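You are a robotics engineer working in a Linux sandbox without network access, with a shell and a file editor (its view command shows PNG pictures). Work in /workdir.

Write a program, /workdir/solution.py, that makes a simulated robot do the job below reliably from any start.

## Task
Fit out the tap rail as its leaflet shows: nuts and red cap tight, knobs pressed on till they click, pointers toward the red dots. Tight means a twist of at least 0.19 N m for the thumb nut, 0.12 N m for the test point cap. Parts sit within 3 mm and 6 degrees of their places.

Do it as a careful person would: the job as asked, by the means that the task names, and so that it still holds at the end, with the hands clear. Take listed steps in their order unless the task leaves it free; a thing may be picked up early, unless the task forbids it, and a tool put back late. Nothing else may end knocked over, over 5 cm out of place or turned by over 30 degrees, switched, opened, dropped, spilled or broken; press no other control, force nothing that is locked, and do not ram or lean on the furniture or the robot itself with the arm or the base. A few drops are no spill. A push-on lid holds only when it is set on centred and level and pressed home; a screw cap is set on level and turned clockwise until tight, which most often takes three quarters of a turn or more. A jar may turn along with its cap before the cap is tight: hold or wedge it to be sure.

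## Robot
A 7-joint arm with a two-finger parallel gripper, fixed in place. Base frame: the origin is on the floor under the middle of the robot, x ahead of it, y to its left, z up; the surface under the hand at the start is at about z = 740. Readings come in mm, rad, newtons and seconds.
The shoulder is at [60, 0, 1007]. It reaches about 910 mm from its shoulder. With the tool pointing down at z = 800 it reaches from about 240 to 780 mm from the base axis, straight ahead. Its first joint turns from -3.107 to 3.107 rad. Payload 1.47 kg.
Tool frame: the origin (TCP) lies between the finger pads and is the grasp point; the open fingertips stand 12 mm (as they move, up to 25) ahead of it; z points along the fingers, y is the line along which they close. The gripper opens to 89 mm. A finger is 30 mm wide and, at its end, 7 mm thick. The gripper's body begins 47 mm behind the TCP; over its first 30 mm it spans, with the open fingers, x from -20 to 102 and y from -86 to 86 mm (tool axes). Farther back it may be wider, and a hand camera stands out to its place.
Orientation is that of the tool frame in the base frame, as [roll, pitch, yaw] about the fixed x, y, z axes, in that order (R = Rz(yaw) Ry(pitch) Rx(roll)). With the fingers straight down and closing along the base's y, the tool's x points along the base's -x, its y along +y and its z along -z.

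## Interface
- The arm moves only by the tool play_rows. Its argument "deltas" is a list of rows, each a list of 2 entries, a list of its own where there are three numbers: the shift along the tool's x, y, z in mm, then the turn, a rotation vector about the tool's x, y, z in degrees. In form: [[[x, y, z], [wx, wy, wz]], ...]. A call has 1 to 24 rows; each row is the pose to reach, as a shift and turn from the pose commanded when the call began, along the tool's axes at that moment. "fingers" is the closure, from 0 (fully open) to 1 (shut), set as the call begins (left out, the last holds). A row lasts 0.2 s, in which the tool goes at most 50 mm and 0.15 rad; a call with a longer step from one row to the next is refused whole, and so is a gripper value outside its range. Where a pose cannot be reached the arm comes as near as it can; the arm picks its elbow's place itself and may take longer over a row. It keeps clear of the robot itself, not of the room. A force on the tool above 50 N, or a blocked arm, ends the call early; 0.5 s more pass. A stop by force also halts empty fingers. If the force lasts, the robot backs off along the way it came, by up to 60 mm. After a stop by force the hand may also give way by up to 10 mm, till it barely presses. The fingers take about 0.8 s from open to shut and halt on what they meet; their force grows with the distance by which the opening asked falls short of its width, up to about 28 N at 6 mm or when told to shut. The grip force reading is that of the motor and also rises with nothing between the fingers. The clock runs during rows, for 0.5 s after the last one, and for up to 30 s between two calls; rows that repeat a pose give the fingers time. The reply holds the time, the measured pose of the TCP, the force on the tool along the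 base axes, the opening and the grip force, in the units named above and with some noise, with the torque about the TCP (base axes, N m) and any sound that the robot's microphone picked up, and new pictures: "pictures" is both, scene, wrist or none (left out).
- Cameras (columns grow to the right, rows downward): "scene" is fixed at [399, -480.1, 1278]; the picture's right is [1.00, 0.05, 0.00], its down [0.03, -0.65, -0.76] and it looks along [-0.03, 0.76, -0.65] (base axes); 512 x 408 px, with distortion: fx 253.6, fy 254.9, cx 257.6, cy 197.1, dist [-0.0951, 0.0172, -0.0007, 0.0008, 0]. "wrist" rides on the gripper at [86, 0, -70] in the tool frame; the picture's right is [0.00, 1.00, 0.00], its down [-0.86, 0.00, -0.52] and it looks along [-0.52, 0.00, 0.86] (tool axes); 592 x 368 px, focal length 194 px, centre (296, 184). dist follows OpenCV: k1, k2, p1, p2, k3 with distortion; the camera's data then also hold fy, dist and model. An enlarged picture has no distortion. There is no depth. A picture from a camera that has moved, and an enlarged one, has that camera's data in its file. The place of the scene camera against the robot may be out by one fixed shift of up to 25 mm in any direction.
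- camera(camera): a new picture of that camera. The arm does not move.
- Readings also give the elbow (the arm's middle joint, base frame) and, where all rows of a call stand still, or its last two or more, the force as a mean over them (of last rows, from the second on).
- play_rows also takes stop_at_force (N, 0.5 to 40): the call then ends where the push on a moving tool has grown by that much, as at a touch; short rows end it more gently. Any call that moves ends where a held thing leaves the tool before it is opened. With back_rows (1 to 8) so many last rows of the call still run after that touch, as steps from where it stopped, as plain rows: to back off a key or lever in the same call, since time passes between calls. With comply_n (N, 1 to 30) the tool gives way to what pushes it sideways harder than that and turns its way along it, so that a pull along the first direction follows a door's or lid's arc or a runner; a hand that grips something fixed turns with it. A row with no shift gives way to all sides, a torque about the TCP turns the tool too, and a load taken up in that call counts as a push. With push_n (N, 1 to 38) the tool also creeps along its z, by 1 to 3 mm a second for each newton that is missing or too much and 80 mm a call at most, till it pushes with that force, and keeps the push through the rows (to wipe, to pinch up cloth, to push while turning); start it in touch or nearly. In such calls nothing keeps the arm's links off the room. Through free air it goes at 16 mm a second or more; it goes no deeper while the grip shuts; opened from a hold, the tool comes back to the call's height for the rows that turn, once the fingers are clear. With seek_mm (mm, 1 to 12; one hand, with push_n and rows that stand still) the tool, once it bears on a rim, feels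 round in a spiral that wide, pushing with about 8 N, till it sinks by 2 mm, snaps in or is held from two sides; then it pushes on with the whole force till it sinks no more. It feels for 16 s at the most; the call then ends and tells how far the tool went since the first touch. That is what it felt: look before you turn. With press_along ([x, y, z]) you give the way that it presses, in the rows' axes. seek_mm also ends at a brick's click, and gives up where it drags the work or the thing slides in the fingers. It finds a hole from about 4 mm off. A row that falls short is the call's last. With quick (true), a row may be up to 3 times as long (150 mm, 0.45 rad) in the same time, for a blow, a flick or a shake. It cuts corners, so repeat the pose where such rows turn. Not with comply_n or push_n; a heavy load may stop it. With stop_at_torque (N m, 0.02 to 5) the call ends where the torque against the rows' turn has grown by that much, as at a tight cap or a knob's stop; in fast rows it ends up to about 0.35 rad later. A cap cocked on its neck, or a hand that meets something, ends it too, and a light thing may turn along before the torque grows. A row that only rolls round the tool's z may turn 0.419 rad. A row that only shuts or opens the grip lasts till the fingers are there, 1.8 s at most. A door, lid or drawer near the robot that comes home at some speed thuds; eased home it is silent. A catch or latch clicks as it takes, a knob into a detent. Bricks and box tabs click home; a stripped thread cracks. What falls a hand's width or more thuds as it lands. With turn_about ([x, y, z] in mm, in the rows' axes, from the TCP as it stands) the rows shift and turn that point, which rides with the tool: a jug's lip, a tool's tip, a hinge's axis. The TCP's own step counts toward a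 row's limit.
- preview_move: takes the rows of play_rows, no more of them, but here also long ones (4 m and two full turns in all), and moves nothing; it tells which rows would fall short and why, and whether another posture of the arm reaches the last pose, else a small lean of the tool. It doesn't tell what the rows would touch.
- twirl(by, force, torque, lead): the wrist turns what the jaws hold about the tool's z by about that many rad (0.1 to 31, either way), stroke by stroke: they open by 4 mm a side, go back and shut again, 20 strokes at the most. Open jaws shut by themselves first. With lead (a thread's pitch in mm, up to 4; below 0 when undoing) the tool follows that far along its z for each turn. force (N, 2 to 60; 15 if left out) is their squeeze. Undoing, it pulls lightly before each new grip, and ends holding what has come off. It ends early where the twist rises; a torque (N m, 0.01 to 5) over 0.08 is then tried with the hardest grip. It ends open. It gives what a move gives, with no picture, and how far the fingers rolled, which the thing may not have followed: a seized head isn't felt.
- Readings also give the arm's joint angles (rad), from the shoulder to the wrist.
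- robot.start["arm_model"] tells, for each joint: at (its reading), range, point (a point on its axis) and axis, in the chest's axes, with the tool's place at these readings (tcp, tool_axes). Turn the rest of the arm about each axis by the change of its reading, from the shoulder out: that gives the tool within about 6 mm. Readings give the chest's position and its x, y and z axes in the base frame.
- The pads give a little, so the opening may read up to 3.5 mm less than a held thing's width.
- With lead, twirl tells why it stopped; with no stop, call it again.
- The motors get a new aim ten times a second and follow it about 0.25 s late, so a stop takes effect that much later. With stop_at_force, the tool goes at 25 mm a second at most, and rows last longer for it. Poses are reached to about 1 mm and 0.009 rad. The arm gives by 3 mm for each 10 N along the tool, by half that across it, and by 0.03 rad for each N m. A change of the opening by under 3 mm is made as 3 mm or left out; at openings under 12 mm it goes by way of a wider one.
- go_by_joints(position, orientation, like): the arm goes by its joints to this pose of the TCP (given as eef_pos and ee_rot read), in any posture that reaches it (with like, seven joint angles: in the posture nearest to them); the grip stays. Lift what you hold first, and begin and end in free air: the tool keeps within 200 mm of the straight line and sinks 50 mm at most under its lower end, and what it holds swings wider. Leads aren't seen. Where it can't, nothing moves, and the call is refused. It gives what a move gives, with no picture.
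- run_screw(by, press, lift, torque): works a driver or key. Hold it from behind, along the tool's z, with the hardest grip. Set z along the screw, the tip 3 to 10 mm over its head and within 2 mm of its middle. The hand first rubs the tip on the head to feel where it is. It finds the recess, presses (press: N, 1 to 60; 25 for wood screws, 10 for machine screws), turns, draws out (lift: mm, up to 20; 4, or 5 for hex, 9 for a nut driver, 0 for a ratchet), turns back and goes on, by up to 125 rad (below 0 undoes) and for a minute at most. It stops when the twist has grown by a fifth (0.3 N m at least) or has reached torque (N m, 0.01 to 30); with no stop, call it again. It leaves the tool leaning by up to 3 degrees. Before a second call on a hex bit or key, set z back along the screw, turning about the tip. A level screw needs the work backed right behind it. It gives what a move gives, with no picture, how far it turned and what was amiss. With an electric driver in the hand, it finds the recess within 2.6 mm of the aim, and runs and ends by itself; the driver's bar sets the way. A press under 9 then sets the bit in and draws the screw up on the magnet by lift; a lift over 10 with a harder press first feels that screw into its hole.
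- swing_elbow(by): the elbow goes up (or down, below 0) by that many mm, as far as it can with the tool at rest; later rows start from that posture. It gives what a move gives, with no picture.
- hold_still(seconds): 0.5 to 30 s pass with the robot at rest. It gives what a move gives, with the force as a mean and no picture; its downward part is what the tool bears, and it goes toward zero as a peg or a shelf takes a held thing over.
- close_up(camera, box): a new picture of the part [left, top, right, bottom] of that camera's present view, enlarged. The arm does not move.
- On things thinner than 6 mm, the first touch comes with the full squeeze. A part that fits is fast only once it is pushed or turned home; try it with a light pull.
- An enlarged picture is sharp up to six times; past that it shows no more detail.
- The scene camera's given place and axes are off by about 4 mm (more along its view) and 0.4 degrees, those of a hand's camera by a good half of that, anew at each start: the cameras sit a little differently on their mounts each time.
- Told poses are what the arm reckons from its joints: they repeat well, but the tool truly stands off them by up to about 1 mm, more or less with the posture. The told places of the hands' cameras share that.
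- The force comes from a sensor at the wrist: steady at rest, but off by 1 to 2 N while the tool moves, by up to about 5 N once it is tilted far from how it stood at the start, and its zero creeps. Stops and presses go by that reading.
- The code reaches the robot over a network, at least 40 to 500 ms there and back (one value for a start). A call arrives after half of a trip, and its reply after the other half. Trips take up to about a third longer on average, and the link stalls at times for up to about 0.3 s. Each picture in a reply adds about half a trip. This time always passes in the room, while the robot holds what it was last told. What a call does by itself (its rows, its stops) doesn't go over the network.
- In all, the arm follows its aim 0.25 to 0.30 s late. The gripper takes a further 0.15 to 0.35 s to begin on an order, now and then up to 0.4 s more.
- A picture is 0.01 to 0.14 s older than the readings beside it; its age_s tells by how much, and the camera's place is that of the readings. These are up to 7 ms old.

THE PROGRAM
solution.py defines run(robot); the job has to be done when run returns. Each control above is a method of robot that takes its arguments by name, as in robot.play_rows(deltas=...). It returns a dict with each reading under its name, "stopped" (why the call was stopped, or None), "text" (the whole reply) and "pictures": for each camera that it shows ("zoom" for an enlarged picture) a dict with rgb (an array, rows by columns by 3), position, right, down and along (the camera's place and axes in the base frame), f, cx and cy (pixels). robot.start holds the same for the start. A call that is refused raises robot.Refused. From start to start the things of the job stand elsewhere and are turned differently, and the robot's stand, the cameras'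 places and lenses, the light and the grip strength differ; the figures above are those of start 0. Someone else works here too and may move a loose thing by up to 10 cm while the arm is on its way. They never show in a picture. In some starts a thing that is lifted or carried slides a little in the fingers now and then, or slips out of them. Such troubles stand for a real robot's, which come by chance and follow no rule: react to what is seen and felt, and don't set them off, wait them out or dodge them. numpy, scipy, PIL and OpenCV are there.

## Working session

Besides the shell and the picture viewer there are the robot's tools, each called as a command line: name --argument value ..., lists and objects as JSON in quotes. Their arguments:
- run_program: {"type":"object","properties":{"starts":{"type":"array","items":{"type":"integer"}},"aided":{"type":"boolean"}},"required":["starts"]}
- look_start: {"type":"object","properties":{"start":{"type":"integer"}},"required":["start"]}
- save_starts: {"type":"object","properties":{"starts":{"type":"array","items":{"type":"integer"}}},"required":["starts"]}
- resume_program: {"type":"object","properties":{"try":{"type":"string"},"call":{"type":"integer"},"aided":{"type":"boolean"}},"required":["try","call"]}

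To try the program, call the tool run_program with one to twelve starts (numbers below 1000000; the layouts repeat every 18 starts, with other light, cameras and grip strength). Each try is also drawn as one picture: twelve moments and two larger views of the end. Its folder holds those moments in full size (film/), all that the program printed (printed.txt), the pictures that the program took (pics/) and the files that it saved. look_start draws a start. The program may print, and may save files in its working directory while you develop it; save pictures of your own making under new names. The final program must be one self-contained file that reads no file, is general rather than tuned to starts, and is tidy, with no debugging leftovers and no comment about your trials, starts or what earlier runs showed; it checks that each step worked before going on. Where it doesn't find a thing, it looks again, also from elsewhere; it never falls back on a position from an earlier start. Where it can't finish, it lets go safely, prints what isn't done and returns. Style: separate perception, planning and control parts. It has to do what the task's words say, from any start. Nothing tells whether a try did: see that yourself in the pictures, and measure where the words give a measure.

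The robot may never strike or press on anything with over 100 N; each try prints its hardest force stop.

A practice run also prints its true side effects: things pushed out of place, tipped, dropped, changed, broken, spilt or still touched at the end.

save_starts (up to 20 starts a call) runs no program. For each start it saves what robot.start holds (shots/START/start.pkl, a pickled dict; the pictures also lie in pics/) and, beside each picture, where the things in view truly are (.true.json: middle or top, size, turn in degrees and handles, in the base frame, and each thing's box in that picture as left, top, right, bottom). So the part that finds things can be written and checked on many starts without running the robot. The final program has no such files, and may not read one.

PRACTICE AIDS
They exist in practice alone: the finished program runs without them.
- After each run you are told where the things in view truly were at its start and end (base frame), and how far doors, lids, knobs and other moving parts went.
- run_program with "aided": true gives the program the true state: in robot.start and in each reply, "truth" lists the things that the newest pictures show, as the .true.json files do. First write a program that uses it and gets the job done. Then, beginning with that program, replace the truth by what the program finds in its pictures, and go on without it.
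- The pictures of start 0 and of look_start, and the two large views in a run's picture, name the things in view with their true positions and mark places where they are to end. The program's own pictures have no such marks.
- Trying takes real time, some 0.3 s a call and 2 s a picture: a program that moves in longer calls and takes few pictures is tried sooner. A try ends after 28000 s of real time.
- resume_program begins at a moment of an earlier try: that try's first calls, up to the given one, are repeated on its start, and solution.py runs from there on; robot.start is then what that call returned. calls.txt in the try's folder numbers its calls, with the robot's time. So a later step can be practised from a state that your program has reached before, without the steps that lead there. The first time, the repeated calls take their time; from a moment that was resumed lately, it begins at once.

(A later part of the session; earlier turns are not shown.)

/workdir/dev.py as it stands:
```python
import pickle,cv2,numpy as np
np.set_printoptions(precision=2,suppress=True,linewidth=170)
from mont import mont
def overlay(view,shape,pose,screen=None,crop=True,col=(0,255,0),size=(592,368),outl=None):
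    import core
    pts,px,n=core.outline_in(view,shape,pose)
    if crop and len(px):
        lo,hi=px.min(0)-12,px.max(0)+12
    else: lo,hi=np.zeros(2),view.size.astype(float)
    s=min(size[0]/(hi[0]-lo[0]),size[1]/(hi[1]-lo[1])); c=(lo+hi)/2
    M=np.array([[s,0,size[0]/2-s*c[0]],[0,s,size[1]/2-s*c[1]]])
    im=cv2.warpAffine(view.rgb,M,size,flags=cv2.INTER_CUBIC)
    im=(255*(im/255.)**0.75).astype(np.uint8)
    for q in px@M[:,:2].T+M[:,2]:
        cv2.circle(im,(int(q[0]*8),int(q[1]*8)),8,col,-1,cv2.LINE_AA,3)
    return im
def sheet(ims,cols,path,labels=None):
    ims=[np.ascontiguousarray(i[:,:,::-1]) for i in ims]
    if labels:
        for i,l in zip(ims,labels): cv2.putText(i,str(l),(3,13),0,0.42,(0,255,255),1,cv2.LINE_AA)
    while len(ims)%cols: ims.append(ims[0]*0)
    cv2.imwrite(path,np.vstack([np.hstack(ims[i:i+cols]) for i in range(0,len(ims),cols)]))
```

```bash
cd /workdir; cat src/43_handler.py src/42_scout.py
```

```text
class Handler:
    """Picks parts up, carries them and sets them down."""

    CRUISE = 135.0

    def __init__(self, scout):
        self.scout, self.arm, self.camera = scout, scout.arm, scout.camera
        self.bench, self.planner = scout.bench, scout.planner
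        self.move = None       # the move of the part in the hand
        self.in_hand = Pose()  # that part's pose in the tool's frame

    def hang(self, tool):
        """How far the fingers, or what they hold, reach below the TCP."""
        points = tip_corners(self.arm.gap)
        if self.move is not None:
            points = np.vstack([points, self.in_hand.to_world(self.move.part.kind.shape.surface)])
        return -(points @ tool.R[2]).min()

    def travel(self, goal):
        """Rises, goes over everything on the bench and comes down on a pose.  One that fails is not planned again."""
        arm, kinematics = self.arm, self.arm.kinematics
        try:
            if self.move is None and (arm.aim.tilt < 170 * DEG or max(abs(arm.joints[[2, 4]])) > 0.7):
                self.scout.rise()
                arm.swing(kinematics.above(goal, arm.aim.p[2]))
            height = self.bench.level + self.CRUISE + max(self.hang(arm.aim), self.hang(goal))
            up, over = kinematics.above(arm.aim, height), kinematics.above(goal, height)
            path = kinematics.sweep(up, arm.joints, over, arm.posture(over))
            arm.go(between(arm.aim, up, 30) + path + between(over, goal, 30))
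        except Setback as setback:
            if not arm.only_slipped(str(setback)):
                self.bench.bumps.append(goal)
            raise

    def fetch(self, kind, goal):
        """Ends with a part of this kind in the hand, held so that it can be set at the goal."""
        for _ in range(10):
            self.scout.search(kind)
            move = self.planner.next_move(kind, goal)
            if move is None:
                self.bench.forget(kind)
                raise Setback(f"no {kind.name} can be gripped")
            if isinstance(move, Drag):
                self.drag(move)
            elif self.pick(move):
                if move.goal is goal:
                    return
                if isinstance(move, Flip):
                    self.turn_over(move)
                else:
                    self.put_down(move.leave)
        raise Setback(f"no {kind.name} could be picked up")

    def pick(self, move):
        """Takes the part of a move.  Returns False where it is not as it was thought to be."""
        part, grip, kind = move.part, move.grip, move.part.kind
        self.travel(backed(move.take, Planner.APPROACH))
        self.arm.set_gap(grip.width + grip.room)
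        self.arm.zero_force()
        view, seen = self.scout.look_at(part)
        if seen is None:
            return False
        period = kind.period if part.stands else 2 * np.pi
        turned = wrap(rotvec_of(seen.pose.R @ part.pose.R.T)[2], period) if period else 0.0
        height = self.bench.floor_under(part) if part.stands else part.pose.p[2]
        seen.pose = Pose([*seen.pose.p[:2], height], turn(UP * turned) @ part.pose.R)
        take = seen.pose @ part.pose.inverse() @ move.take
        if (np.linalg.norm(seen.pose.p - part.pose.p) > 6 or abs(turned) > 8 * DEG
                or hand_clearance(self.bench.obstacles(seen), take, grip.width + grip.room) < 0.5):
            return False
        self.grasp(replace(move, part=seen, take=take), [view])
        return True

    def grasp(self, move, views):
        """Comes down round a part, makes sure that it is between the fingers, grips and lifts it."""
        arm, part, grip, kind = self.arm, move.part, move.grip, move.part.kind
        if arm.feel(move.take, 4.5, 5) and arm.pose.p[2] > move.take.p[2] + 2:
            part.examined = False
            self.bench.fallen.add(kind)
            self.bench.bumps.append(move.take)
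            raise Setback(f"the fingers met something over the {kind.name}")
        pose = self.see_between_fingers(part, views)
        bears = self.close(grip)
        self.bench.parts = [other for other in self.bench.parts if other is not part]
        self.move, self.in_hand = move, grip.rolled @ arm.pose.inverse() @ pose
        self.in_hand.p[1] = 0.0
        if not (bears and self.grips()):
            self.let_go(0)
            self.bench.bumps.append(move.take)
            self.scout.recover(kind, part.middle)
            raise Setback(f"the fingers did not close on the {kind.name} as they should")
        if arm.feel(move.take.raised(10), 5, 40):
            self.let_go(Planner.APPROACH)
            raise Setback(f"the {kind.name} does not come away")
        arm.line(move.take.raised(Planner.APPROACH), 15)
        if arm.squeeze < 0.25:
            raise Setback(f"the {kind.name} has not come along")

    def close(self, grip):
        """Shuts the fingers; on a soft part no farther than till they bear on it.  Returns whether they do."""
        for tighter in (0, 0.8, 1.6) if grip.ask else (0,):
            if tighter:
                self.arm.set_gap(grip.width + grip.room)
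            self.arm.set_gap(grip.ask - tighter)
            self.arm.rest(2)
            if self.arm.squeeze > 0.45:
                return True
        return False

    def see_between_fingers(self, part, views):
        """The pose of the part that the open fingers stand round, as far as the camera can see it."""
        kind = part.kind
        low = self.camera.look(part.middle, {PANELS: 1.2, TAPS: 2.6}.get(kind, 3.5))
        if views and not self.scout.finder.in_sight(part.middle, low):
            return part.pose
        slack = np.array([2, 2, 2, 0, 0, 0 if kind.turned and part.stands else 0.05])
        score, pose = refine(views + [low], kind.shape, part.pose, slack, blur=8)
        if min(score, refine([low], kind.shape, pose, np.array([1, 1, 0, 0, 0, 0]))[0]) < 0.6 * kind.sure:
            raise Setback(f"the {kind.name} is not between the fingers")
        return pose

    def grips(self):
        """Whether the opening is that of the part which should be in the hand."""
        return -self.move.grip.play < self.arm.gap - self.move.grip.width < 2.0

    def check_held(self, view):
        """Measures where the part sits between the fingers."""
        kind, expected = self.move.part.kind, view.tool @ self.in_hand
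        score, pose = sight_held(view, kind, expected)
        if not self.grips() or score < 0.6 * kind.sure or np.linalg.norm(pose.p - expected.p) > 1.8:
            raise Setback(f"the {kind.name} has moved in the fingers")
        self.in_hand = view.tool.inverse() @ pose

    def tool_for(self, goal, near):
        """The tool's pose, close to near, that has the held part at the goal."""
        kind, part = self.move.part.kind, near @ self.in_hand
        spin = wrap(goal.yaw - part.yaw, kind.period) if kind.period else 0.0
        upright = Pose.upright(goal.p, part.yaw + spin)
        return upright @ self.in_hand.inverse()

    def put_down(self, tool):
        """Sets the held part on the bench, with the tool at about this pose."""
        arm, part = self.arm, self.move.part
        self.travel(tool.raised(40))
        arm.zero_force()
        arm.feel(tool.raised(8), 5, 3) or arm.feel(tool.raised(-3), 1.2, 3)
        if part.stands and arm.pose.p[2] > tool.p[2] + 8:  # a fallen one may have swung down in the fingers
            raise Setback("the place for setting a part down is taken")
        placed = Part(part.kind, arm.pose @ self.in_hand, 1.0)
        self.let_go(placed.surface[:, 2].max() - self.bench.level + 15)
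        if part.stands:
            self.bench.parts.append(replace(placed, pose=Pose.upright(placed.pose.p, placed.pose.yaw)))
        else:
            self.scout.recover(part.kind, placed.middle)

    def turn_over(self, move):
        """Swings the held panel through and lays it down on its other side."""
        arm = self.arm
        arm.go(move.swing)
        arm.zero_force()
        for tool in move.arc:
            if arm.feel(tool, 5, 15):
                break
        self.let_go(30)
        self.scout.recover(PANELS, move.goal.p)

    def drag(self, move):
        """Sets the fingertips on a panel and draws it along."""
        arm = self.arm
        self.travel(move.take.raised(Planner.APPROACH))
        arm.set_gap(move.grip.width)
        arm.zero_force()
        if not arm.feel(move.take.raised(20), 5, 3) and arm.feel(move.take.raised(-6), 2, 3):
            arm.rest(6, push_n=8)
            arm.follow(between(arm.aim, arm.aim.shifted(move.leave.p - move.take.p), 4), push_n=8)
        arm.line(arm.aim.raised(30), 12)
        self.scout.recover(PANELS, move.goal.p)

    def let_go(self, rise):
        self.arm.set_gap(max(self.arm.gap, self.move.grip.width) + Grip.LET_GO)
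        self.move = None
        self.arm.line(backed(self.arm.aim, rise), 12)

    def holds_something(self):
        """Whether anything is left in the hand.  Round a soft part the fingers would not close, so it is looked for."""
        grip, kind = self.move.grip, self.move.part.kind
        self.arm.rest(8)
        if not grip.ask:
            return self.arm.gap > 0.5 * grip.width
        points = (self.arm.pose @ self.in_hand).to_world(kind.shape.surface)
        view = self.camera.look(points.mean(0), 3)
        return has_colour(view.colours(points), kind.colour, self.scout.wood).mean() > 0.25

    def back_off(self):
        """Lifts the hand gently after a setback and empties it.  What does not come along is let go."""
        if self.arm.feel(self.arm.aim.raised(45), 4.5, 25):
            self.move = None
            self.arm.set_gap(self.arm.gap + Grip.LET_GO)
            self.arm.feel(self.arm.aim.raised(45), 4.5, 25)
        if self.move is not None:
            self.empty_hand()

    def empty_hand(self):
        """Puts back what is still in the hand, or looks for what has fallen out of it."""
        move = self.move
        if not self.holds_something():
            self.let_go(0)
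            self.scout.recover(move.part.kind, self.arm.pose.p)
        elif not move.part.stands or move.part.pose.p[2] < self.bench.level + 5 and not move.grip.roll:
            self.put_down(move.take)
        else:
            spots = self.planner.free_spots(move.part)
            if not spots:
                raise Setback("there is no room to set a part down")
            self.put_down(spots[0] @ move.part.pose.inverse() @ move.take @ move.grip.rolled.inverse())


class Scout:
    """Finds the rail and keeps track of what lies on the bench."""

    BENCH_GUESS = 740.0
    HIGH = 210.0
    # Turn and lean of the tool (degrees), distance, angle of sight and aim along the rail.
    CALIBRATION_VIEWS = ((0, 0, 170, 10, 0), (0, -20, 170, 30, 0), (60, 0, 140, 30, -35), (130, 0, 150, 25, -35),
                         (90, 25, 200, 20, 35), (0, 10, 320, 18, 0), (-60, 0, 140, 30, 35), (-130, 0, 150, 25, 35),
                         (-90, -20, 200, 25, -35))
    # Turn of the hand (degrees) and the places, in the rail's frame, that each survey looks at.
    SURVEYS = ((0, [(-290, 85), (0, 85), (290, 85), (290, -170), (0, -170), (-290, -170)]),
               (60, [(-400, -30), (-150, 130), (130, 130), (380, 60), (380, -200), (130, -130), (-130, -130),
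                     (-380, -250)]))
    # Turn and slant of the hand (degrees) for the looks at a part that may have fallen over.
    ALL_ROUND = ((0, 0), (0, 35), (-110, 35), (110, 35))

    def __init__(self, robot, arm):
        self.arm, self.camera = arm, HandCamera(robot, arm)
        self.scene = View(robot.start["pictures"]["scene"])
        self.bench = self.planner = self.wood = None
        self.misses = []  # the spots that were examined in vain since a part was last dropped

    @property
    def finder(self):
        return PartFinder(self.bench.rail, self.bench.assembly(), self.wood)

    def prepare(self):
        """Measures the rail and the camera's mount, then looks for the parts."""
        rail = self.find_rail()
        error, rail, misfit = calibrate(self.calibration_views(rail), rail)
        if misfit > 0.6:
            raise Setback("the rail could not be measured")
        self.camera.mount = self.camera.mount @ error
        self.bench = Bench(rail)
        self.planner = Planner(self.arm.kinematics, self.bench)
        views = self.survey(0)
        self.bench.clutter = self.finder.clutter(views, self.bench.parts)

    def find_rail(self):
        """Looks from above where the scene picture or the last look shows something like it, and straight ahead."""
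        kinematics = self.arm.kinematics
        start = np.r_[self.arm.pose.p[:2], self.BENCH_GUESS]
        ahead = kinematics.bearing(start)
        guesses, visited = guess_rails(self.scene, start, 4), []
        guesses.insert(2, Pose.upright(550 * heading(ahead) + UP * self.BENCH_GUESS, ahead + np.pi / 2))
        while guesses and len(visited) < 12:
            guess = guesses.pop(0)
            yaw = guess.yaw + np.pi / 2
            yaw += np.pi * (np.cos(yaw - kinematics.bearing(guess.p)) < 0)
            tool = viewpoint(guess.p, tool_down(yaw, 18 * DEG), 350, 18 * DEG)
            if (not 350 < kinematics.radius(guess.p) < 720 or kinematics.solve(tool) is None
                    or any(np.linalg.norm(guess.p - place) < 35 for place in visited)):
                continue
            self.arm.swing(tool)
            visited.append(guess.p)
            score, rail = fit_rail(self.camera.look(guess.p, 1.6), guess)
            if score > 0.4:
                return rail
            guesses = guess_rails(self.camera.look(guess.p, 1.0), guess.p, 1) + guesses
        raise Setback("the rail was not found")

    def calibration_views(self, rail):
        views = []
        for yaw, lean, distance, sight, x in self.CALIBRATION_VIEWS:
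            target = rail.to_world([x, 0, 50])
            tool = viewpoint(target, tool_down(rail.yaw + np.pi / 2 + yaw * DEG, lean * DEG), distance, sight * DEG)
            tool.p[2] = max(tool.p[2], rail.p[2] + 165)
            if self.arm.kinematics.solve(tool) is not None:
                self.arm.swing(tool)
                views.append(self.camera.look(target, max(2.6, distance / 80)))
        return views

    def rise(self):
        self.arm.line(self.arm.kinematics.above(self.arm.aim, self.bench.level + self.HIGH))

    def look_down(self, target, zoom, side=0, slant=0):
        """A view of a point from high over the bench, or None where the arm cannot get there."""
        tool = self.planner.viewpoint(target, 340, side, slant)
        if tool is None:
            return None
        self.rise()
        self.arm.swing(tool)
        view = self.camera.look(target, zoom)
        view.screens.append((self.bench.assembly(), self.bench.rail))
        return view

    def survey(self, number):
        """Looks over the whole bench for standing parts.  Returns the views."""
        side, places = self.SURVEYS[number]
        views = list(filter(None, (self.look_down(self.bench.rail.to_world([x, y, 0]), 1.8, side) for x, y in places)))
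        self.wood = wood_tint([view.rgb[::4, ::4] for view in views])
        self.bench.parts = self.finder.update(self.bench.parts, self.bench.loose_kinds(), views)
        return views

    def examine(self, kind, point, strictness=1.0):
        """Looks at a spot from all sides.  Returns whether a part of this kind lies on it, whichever way up."""
        zoom = 1.6 if kind is PANELS else 5
        views = list(filter(None, (self.look_down(point + kind.core, zoom, *way) for way in self.ALL_ROUND)))
        part = self.finder.examine(kind, views, point) if views else Part(kind, Pose())
        if part.score < strictness * kind.sure:
            return False
        self.bench.parts = [part] + [other for other in self.bench.parts if not (
            other.kind is kind and other.overlaps(part) or np.linalg.norm(other.middle - part.middle) < 10)]
        return True

    def examine_oddities(self, kind, views, near=None):
        """Examines what stands out in the views, the likeliest first, till a part of this kind is found."""
        def misses(point):
            return sum(np.linalg.norm(point - other) < 12 for other in self.misses)

        oddities = [(score - (0 if near is None else np.hypot(*(point - near)[:2]) / 400), point) for view in views
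                    for score, point in self.finder.suspects(kind, view, self.bench.shelves, self.bench.parts)]
        for _ in range(min(5, len(oddities))):
            _, point = max(oddities, key=lambda oddity: oddity[0] - misses(oddity[1]))
            if self.examine(kind, point):
                return
            self.misses.append(point)

    def recover(self, kind, point):
        """Looks for a part that was dropped or tipped over near a point, and for what it has pushed aside."""
        self.bench.fallen.update(self.bench.loose_kinds() if kind is PANELS else [kind])
        self.misses = []
        point = np.r_[point[:2], self.bench.level]
        view = self.look_down(point, 1.8)
        if view is None:
            return
        self.examine_oddities(kind, [view], point)
        kinds = [other for other in self.bench.loose_kinds() if other not in (kind, PANELS)]
        self.bench.parts = self.finder.update(self.bench.parts, kinds, [view])

    def knows(self, kind):
        """Whether a part of this kind is known.  Where one may have fallen over, each is seen from all sides first."""
        bench = self.bench
        for part in bench.parts_of(kind) if kind in bench.fallen else ():
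            if not (part.examined or self.examine(kind, np.r_[part.middle[:2], bench.floor_under(part)], 0.8)):
                bench.parts = [other for other in bench.parts if other is not part]
        return bool(bench.parts_of(kind))

    def search(self, kind):
        """Looks again, and from elsewhere, till a part of this kind is known."""
        for number, (side, _) in enumerate(self.SURVEYS):
            if self.knows(kind):
                return
            views = self.survey(number)
            if not self.knows(kind):
                close = [self.look_down(self.bench.rail.to_world([x, 0, 50]), 2.4, side) for x in (-80, 100)]
                self.examine_oddities(kind, views + list(filter(None, close)))
        if not self.knows(kind):
            raise Setback(f"no {kind.name} was found")

    def look_at(self, part):
        """Looks at a part from close by.  Returns the view, and the part as it is now or None."""
        kind, bench = part.kind, self.bench
        view = self.camera.look(part.middle, 1.2 if kind is PANELS else 2.4)
        if part.stands:
            bench.parts = self.finder.update(bench.parts, [k for k in bench.loose_kinds() if k is not PANELS], [view])
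        else:
            score, pose = refine([view], kind.shape, part.pose, np.array([2, 2, 0, 0, 0, 0.05]), blur=6)
            bench.parts += [Part(kind, pose, score, True)] * int(score > 0.8 * kind.sure)
        if part in bench.parts:
            bench.parts.remove(part)
        return view, next((new for new in bench.parts_of(kind)
                           if new.stands == part.stands and part.overlaps(new)), None)
```

```bash
cd /workdir; cat src/40_arm.py; cat src/30_arm_model.py
```

```text
# =============================================================================
# Control
# =============================================================================


class Setback(Exception):
    """A step did not work; it may be tried again."""


def spin_by(angle):
    """A turn about the tool's z; above zero it is clockwise as seen from above."""
    return Pose.upright([0, 0, 0], angle)


class Arm:
    """Moves the robot and keeps track of its readings and of the pose that it was last told."""

    GIVE = np.array([0.15, 0.15, 0.3])

    def __init__(self, robot):
        self.robot = robot
        self.kinematics = Kinematics(robot.start)
        self.aim = tool_pose(robot.start)
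        self.tare = np.zeros(3)
        self.clicks = 0
        self.take(robot.start)

    @staticmethod
    def only_slipped(stopped):
        """Whether a call was stopped by no more than a change in the grip, as when a soft part gives."""
        return "left the tool" in (stopped or "")

    def take(self, reading):
        """Notes a reading and keeps the commanded pose in step with it.  Returns why the call stopped, or None."""
        self.reading, self.pose, self.still = reading, tool_pose(reading), False
        self.gap, self.squeeze = reading["finger_gap"], reading["gripper_force"]
        self.joints = np.array(reading["joint angles"])
        self.force = np.array(reading.get("mean force", reading["ft_force"]), float) - self.tare
        self.clicks += any(sound in str(reading.get("heard")) for sound in ("snap", "click"))
        load = self.force if np.linalg.norm(self.force) > 2.5 else np.zeros(3)
        unloaded = self.pose.p - self.pose.R @ (self.GIVE * (self.pose.R.T @ load))
        askew = np.clip(rotvec_of(self.aim.R @ self.pose.R.T), -0.006, 0.006)
        self.aim = Pose(unloaded + np.clip(self.aim.p - unloaded, -0.7, 0.7), turn(askew) @ self.pose.R)
        return reading.get("stopped")

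    def follow(self, poses, **options):
        """Runs through these tool poses, one a row.  Returns why it was stopped, or None."""
        for first in range(0, len(poses), 24):
            batch = poses[first:first + 24]
            moves = [self.aim.inverse() @ pose for pose in batch]
            try:
                reading = self.robot.play_rows(
                    deltas=[[move.p.tolist(), np.degrees(rotvec_of(move.R)).tolist()] for move in moves], **options)
            except self.robot.Refused as refusal:
                raise Setback(f"a move was refused: {refusal}") from refusal
            self.aim = batch[-1]
            if self.take(reading):
                return reading["stopped"]
        return None

    def go(self, poses):
        """Follows a path through free air to its end."""
        stopped = self.follow(poses)
        if not stopped and poses and np.linalg.norm(self.pose.p - poses[-1].p) > 1.5:
            stopped = self.follow(between(self.aim, poses[-1], 25))
        if stopped or poses and np.linalg.norm(self.pose.p - poses[-1].p) > 5:
            raise Setback(f"the arm did not arrive: {stopped or 'out of reach'}")

    def line(self, goal, step=35.0):
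        self.go(between(self.aim, goal, step))

    def feel(self, goal, step, force=4.0):
        """Goes straight toward a pose, step mm a row.  Returns whether it met something."""
        gap = self.gap
        for _ in range(4):
            stopped = self.follow(between(self.aim, goal, step), stop_at_force=force)
            if not self.only_slipped(stopped):
                break
            if self.gap < gap - 3:
                raise Setback("it has slipped out of the fingers")
        return bool(stopped)

    def posture(self, goal):
        joints = self.kinematics.solve(goal)
        if joints is None:
            raise Setback("a pose is out of reach")
        return joints

    def swing(self, goal):
        """Goes to a pose by the joints, high over the bench."""
        joints = self.posture(goal)
        try:
            reading = self.robot.go_by_joints(position=goal.p.tolist(), like=joints.tolist(),
                                              orientation=Rotation.from_matrix(goal.R).as_euler("xyz").tolist())
        except self.robot.Refused:
            self.go(self.kinematics.sweep(self.aim, self.joints, goal, joints))
            return
        self.aim = goal
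        if self.take(reading):
            raise Setback(f"the arm did not arrive: {reading['stopped']}")

    def rest(self, rows=3, **options):
        stopped = self.follow([self.aim] * rows, **options)
        self.still = True
        return stopped

    def settle(self):
        if not self.still:
            self.rest(1)

    def zero_force(self):
        self.rest()
        self.tare = self.tare + self.force
        self.force = np.zeros(3)

    def set_gap(self, gap):
        self.rest(2, fingers=float(np.clip(1 - gap / FULL_GAP, 0, 1)))

    def press(self, force, floor, till_click=False):
        """Pushes straight down in short steps till the tool bears this force, then eases off.

        It also ends at the height floor.  Returns the height that was reached.
        """
        clicks, start, told = self.clicks, self.pose.p, np.zeros(3)
        for _ in range(30):
            missing = force - self.force[2]
            if missing < 1.5 or self.pose.p[2] < floor or till_click and self.clicks > clicks:
                break
            step = self.GIVE * self.force * [1, 1, 0] - UP * np.clip(0.55 * missing, 1.2, 3.5)
            stopped = self.follow([self.aim.shifted(step * share) for share in (0.5, 1, 1, 1)])
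            if stopped and not self.only_slipped(stopped):
                return self.pose.p[2]
            start, told = (self.pose.p, np.zeros(3)) if stopped else (start, told + step)
        reached = self.pose.p
        self.follow(between(self.aim, self.aim.shifted(reached - start - told), 4.0))
        return reached[2]

    def twirl(self, by, torque, lead):
        stopped = self.take(self.robot.twirl(by=by, force=15, torque=torque, lead=lead))
        return stopped, abs(self.reading.get("fingers rolled", by))

    def twist(self, torque):
        """Grips and turns on in small steps till this torque resists.  Returns the most that was borne."""
        def felt(angle):
            self.follow([self.aim @ spin_by(angle)] * 2)
            return self.reading["ft_torque"][2]

        zero = np.mean([felt(0) for _ in range(4)])
        self.set_gap(0)
        twists, most = [felt(2 * DEG) - zero for _ in range(2)], 0.0
        while most < torque and len(twists) < 16:
            twists.append(felt(1.5 * DEG) - zero)
            most = max(most, np.mean(twists[-3:]))
        return most


class HandCamera:
    """Takes pictures with the wrist camera.  Its pose is reckoned from the arm's readings."""

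    def __init__(self, robot, arm):
        self.robot, self.arm = robot, arm
        self.whole = View(robot.start["pictures"]["wrist"])
        self.mount = arm.pose.inverse() @ self.whole.camera

    def look(self, target, zoom):
        """A picture enlarged about a point, taken at rest."""
        self.arm.settle()
        camera = self.arm.pose @ self.mount
        local = camera.to_local(target)
        middle = self.whole.centre + self.whole.f * local[:2] / max(local[2], 1.0)
        size = self.whole.size / zoom
        corner = np.clip(middle - size / 2, 0, self.whole.size - size)
        picture = self.robot.close_up(camera="wrist", box=np.r_[corner, corner + size].tolist())["pictures"]["zoom"]
        view = View(picture, camera, self.arm.pose)
        view.screens = [(finger_screen(self.arm.gap), view.tool)]
        return view


# =============================================================================
# Planning
# =============================================================================

FULL_GAP = 88.8
CAMERA_IN_TOOL = np.array([86.0, 0.0, -70.0])


def tool_down(yaw, lean=0.0):
    """Tool axes with the camera toward yaw; a positive lean points the fingers that way too."""
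    x = heading(yaw)
    return np.c_[x, np.cross(-UP, x), -UP] @ turn([0, lean, 0])


def backed(tool, way):
    """A tool pose drawn back, as nearly straight up as the plane of the pads allows."""
    return tool.shifted(way * unit(UP - tool.R[2, 1] * tool.R[:, 1]))


def tip_ahead(gap):
    """How far the fingertips stand ahead of the TCP; they swing on an arc."""
    return np.sqrt(53.0 ** 2 - ((gap - 19) / 2) ** 2) - 27.8


def tip_corners(gap):
    """The corners of the fingertips in the tool's frame: away from the camera, and toward it."""
    return np.array([(x, 0, tip_ahead(gap)) for x in (-15.0, 15.0)])


def hand_boxes(gap):
    """The hand as boxes (x from, x to, |y| from, |y| to, z of the front face) that reach back."""
    half, tip = gap / 2, tip_ahead(gap)
    elbow_y, elbow_z = np.interp(gap, [0, 22, 62, 89], [53, 63, 79, 87]), np.interp(
        gap, [0, 22, 40, 62, 89], [-37, -42, -47, -55, -66])
    boxes = [(-16, 16, half, half + 7, tip), (-9, 9, half, half + 14, tip - 9),
             (-15, 15, half - 2, half + 17, tip - 39), (-22, 32, 0, 51, -47), (-38, 38, 0, 51, -105),
             (-57, 0, 0, 18, -79), (72, 112, 0, 15, -65), (0, 80, 0, 12, -86), (-70, 70, 0, 70, -160)]
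    for share in np.arange(6) / 6:
        boxes.append((-8, 8, half, half + 18 + (share + 1 / 6) * (elbow_y - half - 18),
                      tip - 43 + share * (elbow_z - tip + 43)))
    return np.array(boxes, float)


def hand_clearance(points, tool, gap):
    """Least distance from the hand to these points, below zero where one lies inside it."""
    x, y, z = tool.to_local(points).T
    near = (abs(x) < 170) & (abs(y) < 150)
    if not near.any():
        return 60.0
    x, y, z = x[near, None], abs(y[near, None]), z[near, None]
    x0, x1, y0, y1, front = hand_boxes(gap).T
    outside = np.stack([np.maximum(x0 - x, x - x1), np.maximum(np.where(y0 > 0, y0 - y, -99), y - y1), z - front])
    distance = np.linalg.norm(np.maximum(outside, 0), axis=0) + np.minimum(outside.max(0), 0)
    return min(60.0, distance.min())


def blocks_sight(points, tool):
    """Whether any of these points on top of things stands between the hand's camera and the fingertips."""
    x, y, z = tool.to_local(points).T
    line = np.interp(x, [0, CAMERA_IN_TOOL[0]], [tip_ahead(30), CAMERA_IN_TOOL[2]])
    return ((x > 16) & (x < CAMERA_IN_TOOL[0] + 10) & (abs(y) < 15) & (z < line + 14)).any()


def finger_screen(gap):
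    """The fingers as a shape, to tell what they hide from the camera."""
    half, tip = gap / 2, tip_ahead(gap)
    solids = []
    for side in (-1, 1):
        for x, thick, back, front in ((16, 7, 40, 0), (9, 14, 45, 9), (15, 18, 70, 39)):
            y0, y1 = sorted((side * (half + 1), side * (half + thick)))
            solids.append(box(-x, x, y0, y1, tip - back, tip - front))
    return Shape(solids)


class Kinematics:
    """The arm as the robot describes it, kept in one upright posture."""

    EASY = np.array([(-2.9, 2.9), (-0.55, 1.9), (-1, 1), (0.62, 2.9), (-2.9, 2.9), (0.2, 2.9), (-2.9, 2.9)])
    WRIST = 247.0
    HOUSING = 80.0
    REACH = 717.0

    def __init__(self, start):
        model = start["arm_model"]
        chest = Pose(start["chest position"], np.transpose(start["chest axes"]))
        self.rest = np.array(model["at"])
        self.points = chest.to_world(model["point"])
        self.axes = unit(np.array(model["axis"]) @ chest.R.T)
        self.tool = tool_pose(start)
        self.shoulder = self.points[0]

    def bearing(self, point):
        return bearing_of(point - self.shoulder)

    def radius(self, point):
        return np.hypot(*(point - self.shoulder)[:2])

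    def stretch(self, tool):
        """How far the wrist is from the shoulder."""
        return np.linalg.norm(tool.p - self.WRIST * tool.R[:, 2] - self.shoulder)

    def above(self, tool, height):
        """The pose raised to a height, and drawn in or pushed out where the arm could not hold it there."""
        tool = tool.raised(max(0.0, height - tool.p[2]))
        outward = heading(self.bearing(tool.p - self.WRIST * tool.R[:, 2]))
        poses = [tool.shifted(shift * outward) for shift in sorted(range(-200, 151, 8), key=abs)]
        poses = [pose for pose in poses if self.stretch(pose) < self.REACH] or [tool]
        return next((pose for pose in poses if self.solve(pose) is not None), poses[0])

    def forward(self, joints):
        """The tool's pose, its Jacobian and the place of each joint."""
        link, points, axes = Pose(), [], []
        for point, axis, angle in zip(self.points, self.axes, joints - self.rest):
            points.append(link.to_world(point))
            axes.append(link.R @ axis)
            spin = turn(axis * angle)
            link = link @ Pose(point - spin @ point, spin)
        tool = link @ self.tool
        return tool, np.vstack([np.cross(axes, tool.p - np.array(points)).T, np.transpose(axes)]), points

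    def solve(self, goal):
        """Joint angles for a tool pose, or None where it is out of comfortable reach."""
        if self.stretch(goal) > self.REACH:
            return None
        bearing = self.bearing(goal.p - self.WRIST * goal.R[:, 2])
        joints = np.array([bearing, 0.3, 0, 1.5, 0, 1.3, wrap(bearing - goal.yaw)])
        for _ in range(25):
            tool, jacobian, _ = self.forward(joints)
            error = np.r_[(goal.p - tool.p) / 300, cv2.Rodrigues(goal.R @ tool.R.T)[0].ravel()]
            if abs(error).max() < 5e-4:
                joints[6] = wrap(joints[6])
                return joints if ((joints > self.EASY[:, 0]) & (joints < self.EASY[:, 1])).all() else None
            jacobian[:3] /= 300
            jacobian[:, 2] = 0
            step = jacobian.T @ np.linalg.solve(jacobian @ jacobian.T + 1e-4 * np.eye(6), error)
            joints = joints + step * min(1, 0.5 / abs(step).max())
        return None

    def wrist_is_clear(self, joints, points, level):
        """Whether the housing of the sixth joint stays over the bench and these points on top of things."""
        middle = self.forward(joints)[2][5]
        under = points[np.linalg.norm((points - middle)[:, :2], axis=1) < self.HOUSING]
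        return middle[2] - self.HOUSING > under[:, 2].max(initial=level + 10)

    def sweep(self, start, start_joints, goal, goal_joints):
        """Tool poses for rows that go round the shoulder and keep the wrist off its stop."""
        swing = wrap(self.bearing(goal.p) - self.bearing(start.p))
        roll = swing - (goal_joints[6] - start_joints[6])
        roll += wrap(goal.yaw - start.yaw - roll)
        lean = rotvec_of(turn(-UP * roll) @ goal.R @ start.R.T)
        way = max(abs(swing) * 750 + np.linalg.norm(goal.p - start.p), 350 * (abs(roll) + np.linalg.norm(lean)))
        count = int(way / 45) + 1
        poses = []
        for share in np.arange(1, count + 1) / count:
            radius = (1 - share) * self.radius(start.p) + share * self.radius(goal.p)
            point = self.shoulder + radius * heading(self.bearing(start.p) + share * swing)
            point[2] = (1 - share) * start.p[2] + share * goal.p[2]
            poses.append(Pose(point, turn(UP * roll * share) @ turn(lean * share) @ start.R))
        return poses


def between(start, goal, step=40.0):
    """Tool poses for the rows of a straight move; none if there is no way to go."""
    spin = rotvec_of(goal.R @ start.R.T)
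    count = int(np.ceil(max(np.linalg.norm(goal.p - start.p) / step, np.linalg.norm(spin) / 0.13) - 1e-3))
    return [Pose(start.p + share * (goal.p - start.p), turn(share * spin) @ start.R)
            for share in np.arange(1, count + 1) / max(count, 1)]


def tool_pose(reading):
    return Pose(reading["eef_pos"], Rotation.from_euler("xyz", reading["ee_rot"]).as_matrix())


def viewpoint(target, axes, distance, sight):
    """The tool pose that puts the target this far from the camera, at the angle sight from the tool's z."""
    line = np.array([-np.sin(sight), 0, np.cos(sight)])
    return Pose(target - axes @ (CAMERA_IN_TOOL + distance * line), axes)
```

```bash
cd /workdir; cat tmp/fin.py; ls runs | tail -20; cat runs/080_start101/printed.txt | head -60
```

```text
"""views of a final (unlogged) run, with the calibration of a logged run of the same start"""
import sys,json
sys.path.insert(0,'/workdir/tmp')
import devsol as S
from devsol import *
from dev import *
import builtins; print=builtins.print
S._ROBOT[0]=object()
class U(S._U):
    def find_class(self,m,n):
        return getattr(S,n) if m in('solution','__main__','devsol') or hasattr(S,n) and m.split('.')[0] not in('numpy','scipy','builtins','copyreg','functools') else super().find_class(m,n)
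def fitter_of(run,i): return U(open('/workdir/runs/%s/ck%d.pkl'%(run,i),'rb')).load()[0]
def view_of(run,n,f,gap):
    j=json.load(open('/workdir/runs/%s/pics/%03d_zoom.json'%(run,n))); j['rgb']=cv2.imread('/workdir/runs/%s/pics/%03d_zoom.png'%(run,n))[:,:,::-1].copy()
    j=j.get('camera',j) if 'position' not in j else j
    w=json.load(open('/workdir/runs/%s/pics/000_wrist.json'%run))
    k=f.arm.kinematics; told=k.tool.inverse()@told_pose(w)
    tool=told_pose(j)@told.inverse()
    v=View(j,tool@f.camera.mount,tool); v.screens=[(finger_screen(gap),tool)]; return v
076_start92
077_start92
078_start92
079_start92
080_start100
080_start101
080_start102
080_start103
080_start104
080_start105
080_start106
080_start107
080_start96
080_start97
080_start98
080_start99
081_start100
081_start101
081_start103
081_start104
red cap at x = 178 on the rail: the arm did not arrive: stopped in row 4: the held thing left the tool; the commanded pose is now the measured one
red cap at x = 178 on the rail: the arm did not arrive: stopped in row 5: the held thing left the tool; the commanded pose is now the measured one
seal at x = 70 on the rail: the arm did not arrive: stopped in row 5: the held thing left the tool; the commanded pose is now the measured one
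tap at x = 0 on the rail: the tap has moved in the fingers
tap at x = 70 on the rail: the arm did not arrive: stopped in row 5: the held thing left the tool; the commanded pose is now the measured one
spark switch at x = 0 on the rail: the arm did not arrive: stopped in row 5: the held thing left the tool; the commanded pose is now the measured one
spark switch at x = 0 on the rail: a move was refused: row 1 steps farther than a row can; nothing moved
spark switch at x = 70 on the rail: the fingers met something over the spark switch
spark switch at x = 70 on the rail: no spark switch can be gripped
spark switch at x = 70 on the rail: the fingers met something over the spark switch
spark switch at x = 70 on the rail: no spark switch can be gripped
spark switch at x = 70 on the rail: the fingers met something over the spark switch
spark switch at x = 70 on the rail: no spark switch can be gripped
spark switch at x = 70 on the rail: the fingers met something over the spark switch
spark switch at x = 70 on the rail: no spark switch can be gripped
Stopped: the spark switch at x = 70 on the rail could not be fitted.
Not done: spark switch at x = 70 on the rail; control panel at x = 0 on the rail; thumb nut at x = -112 on the rail; thumb nut at x = 122 on the rail; bezel at x = -70 on the rail; bezel at x = 0 on the rail; bezel at x = 70 on the rail; knob at x = -70 on the rail; knob at x = 0 on the rail; knob at x = 70 on the rail
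```

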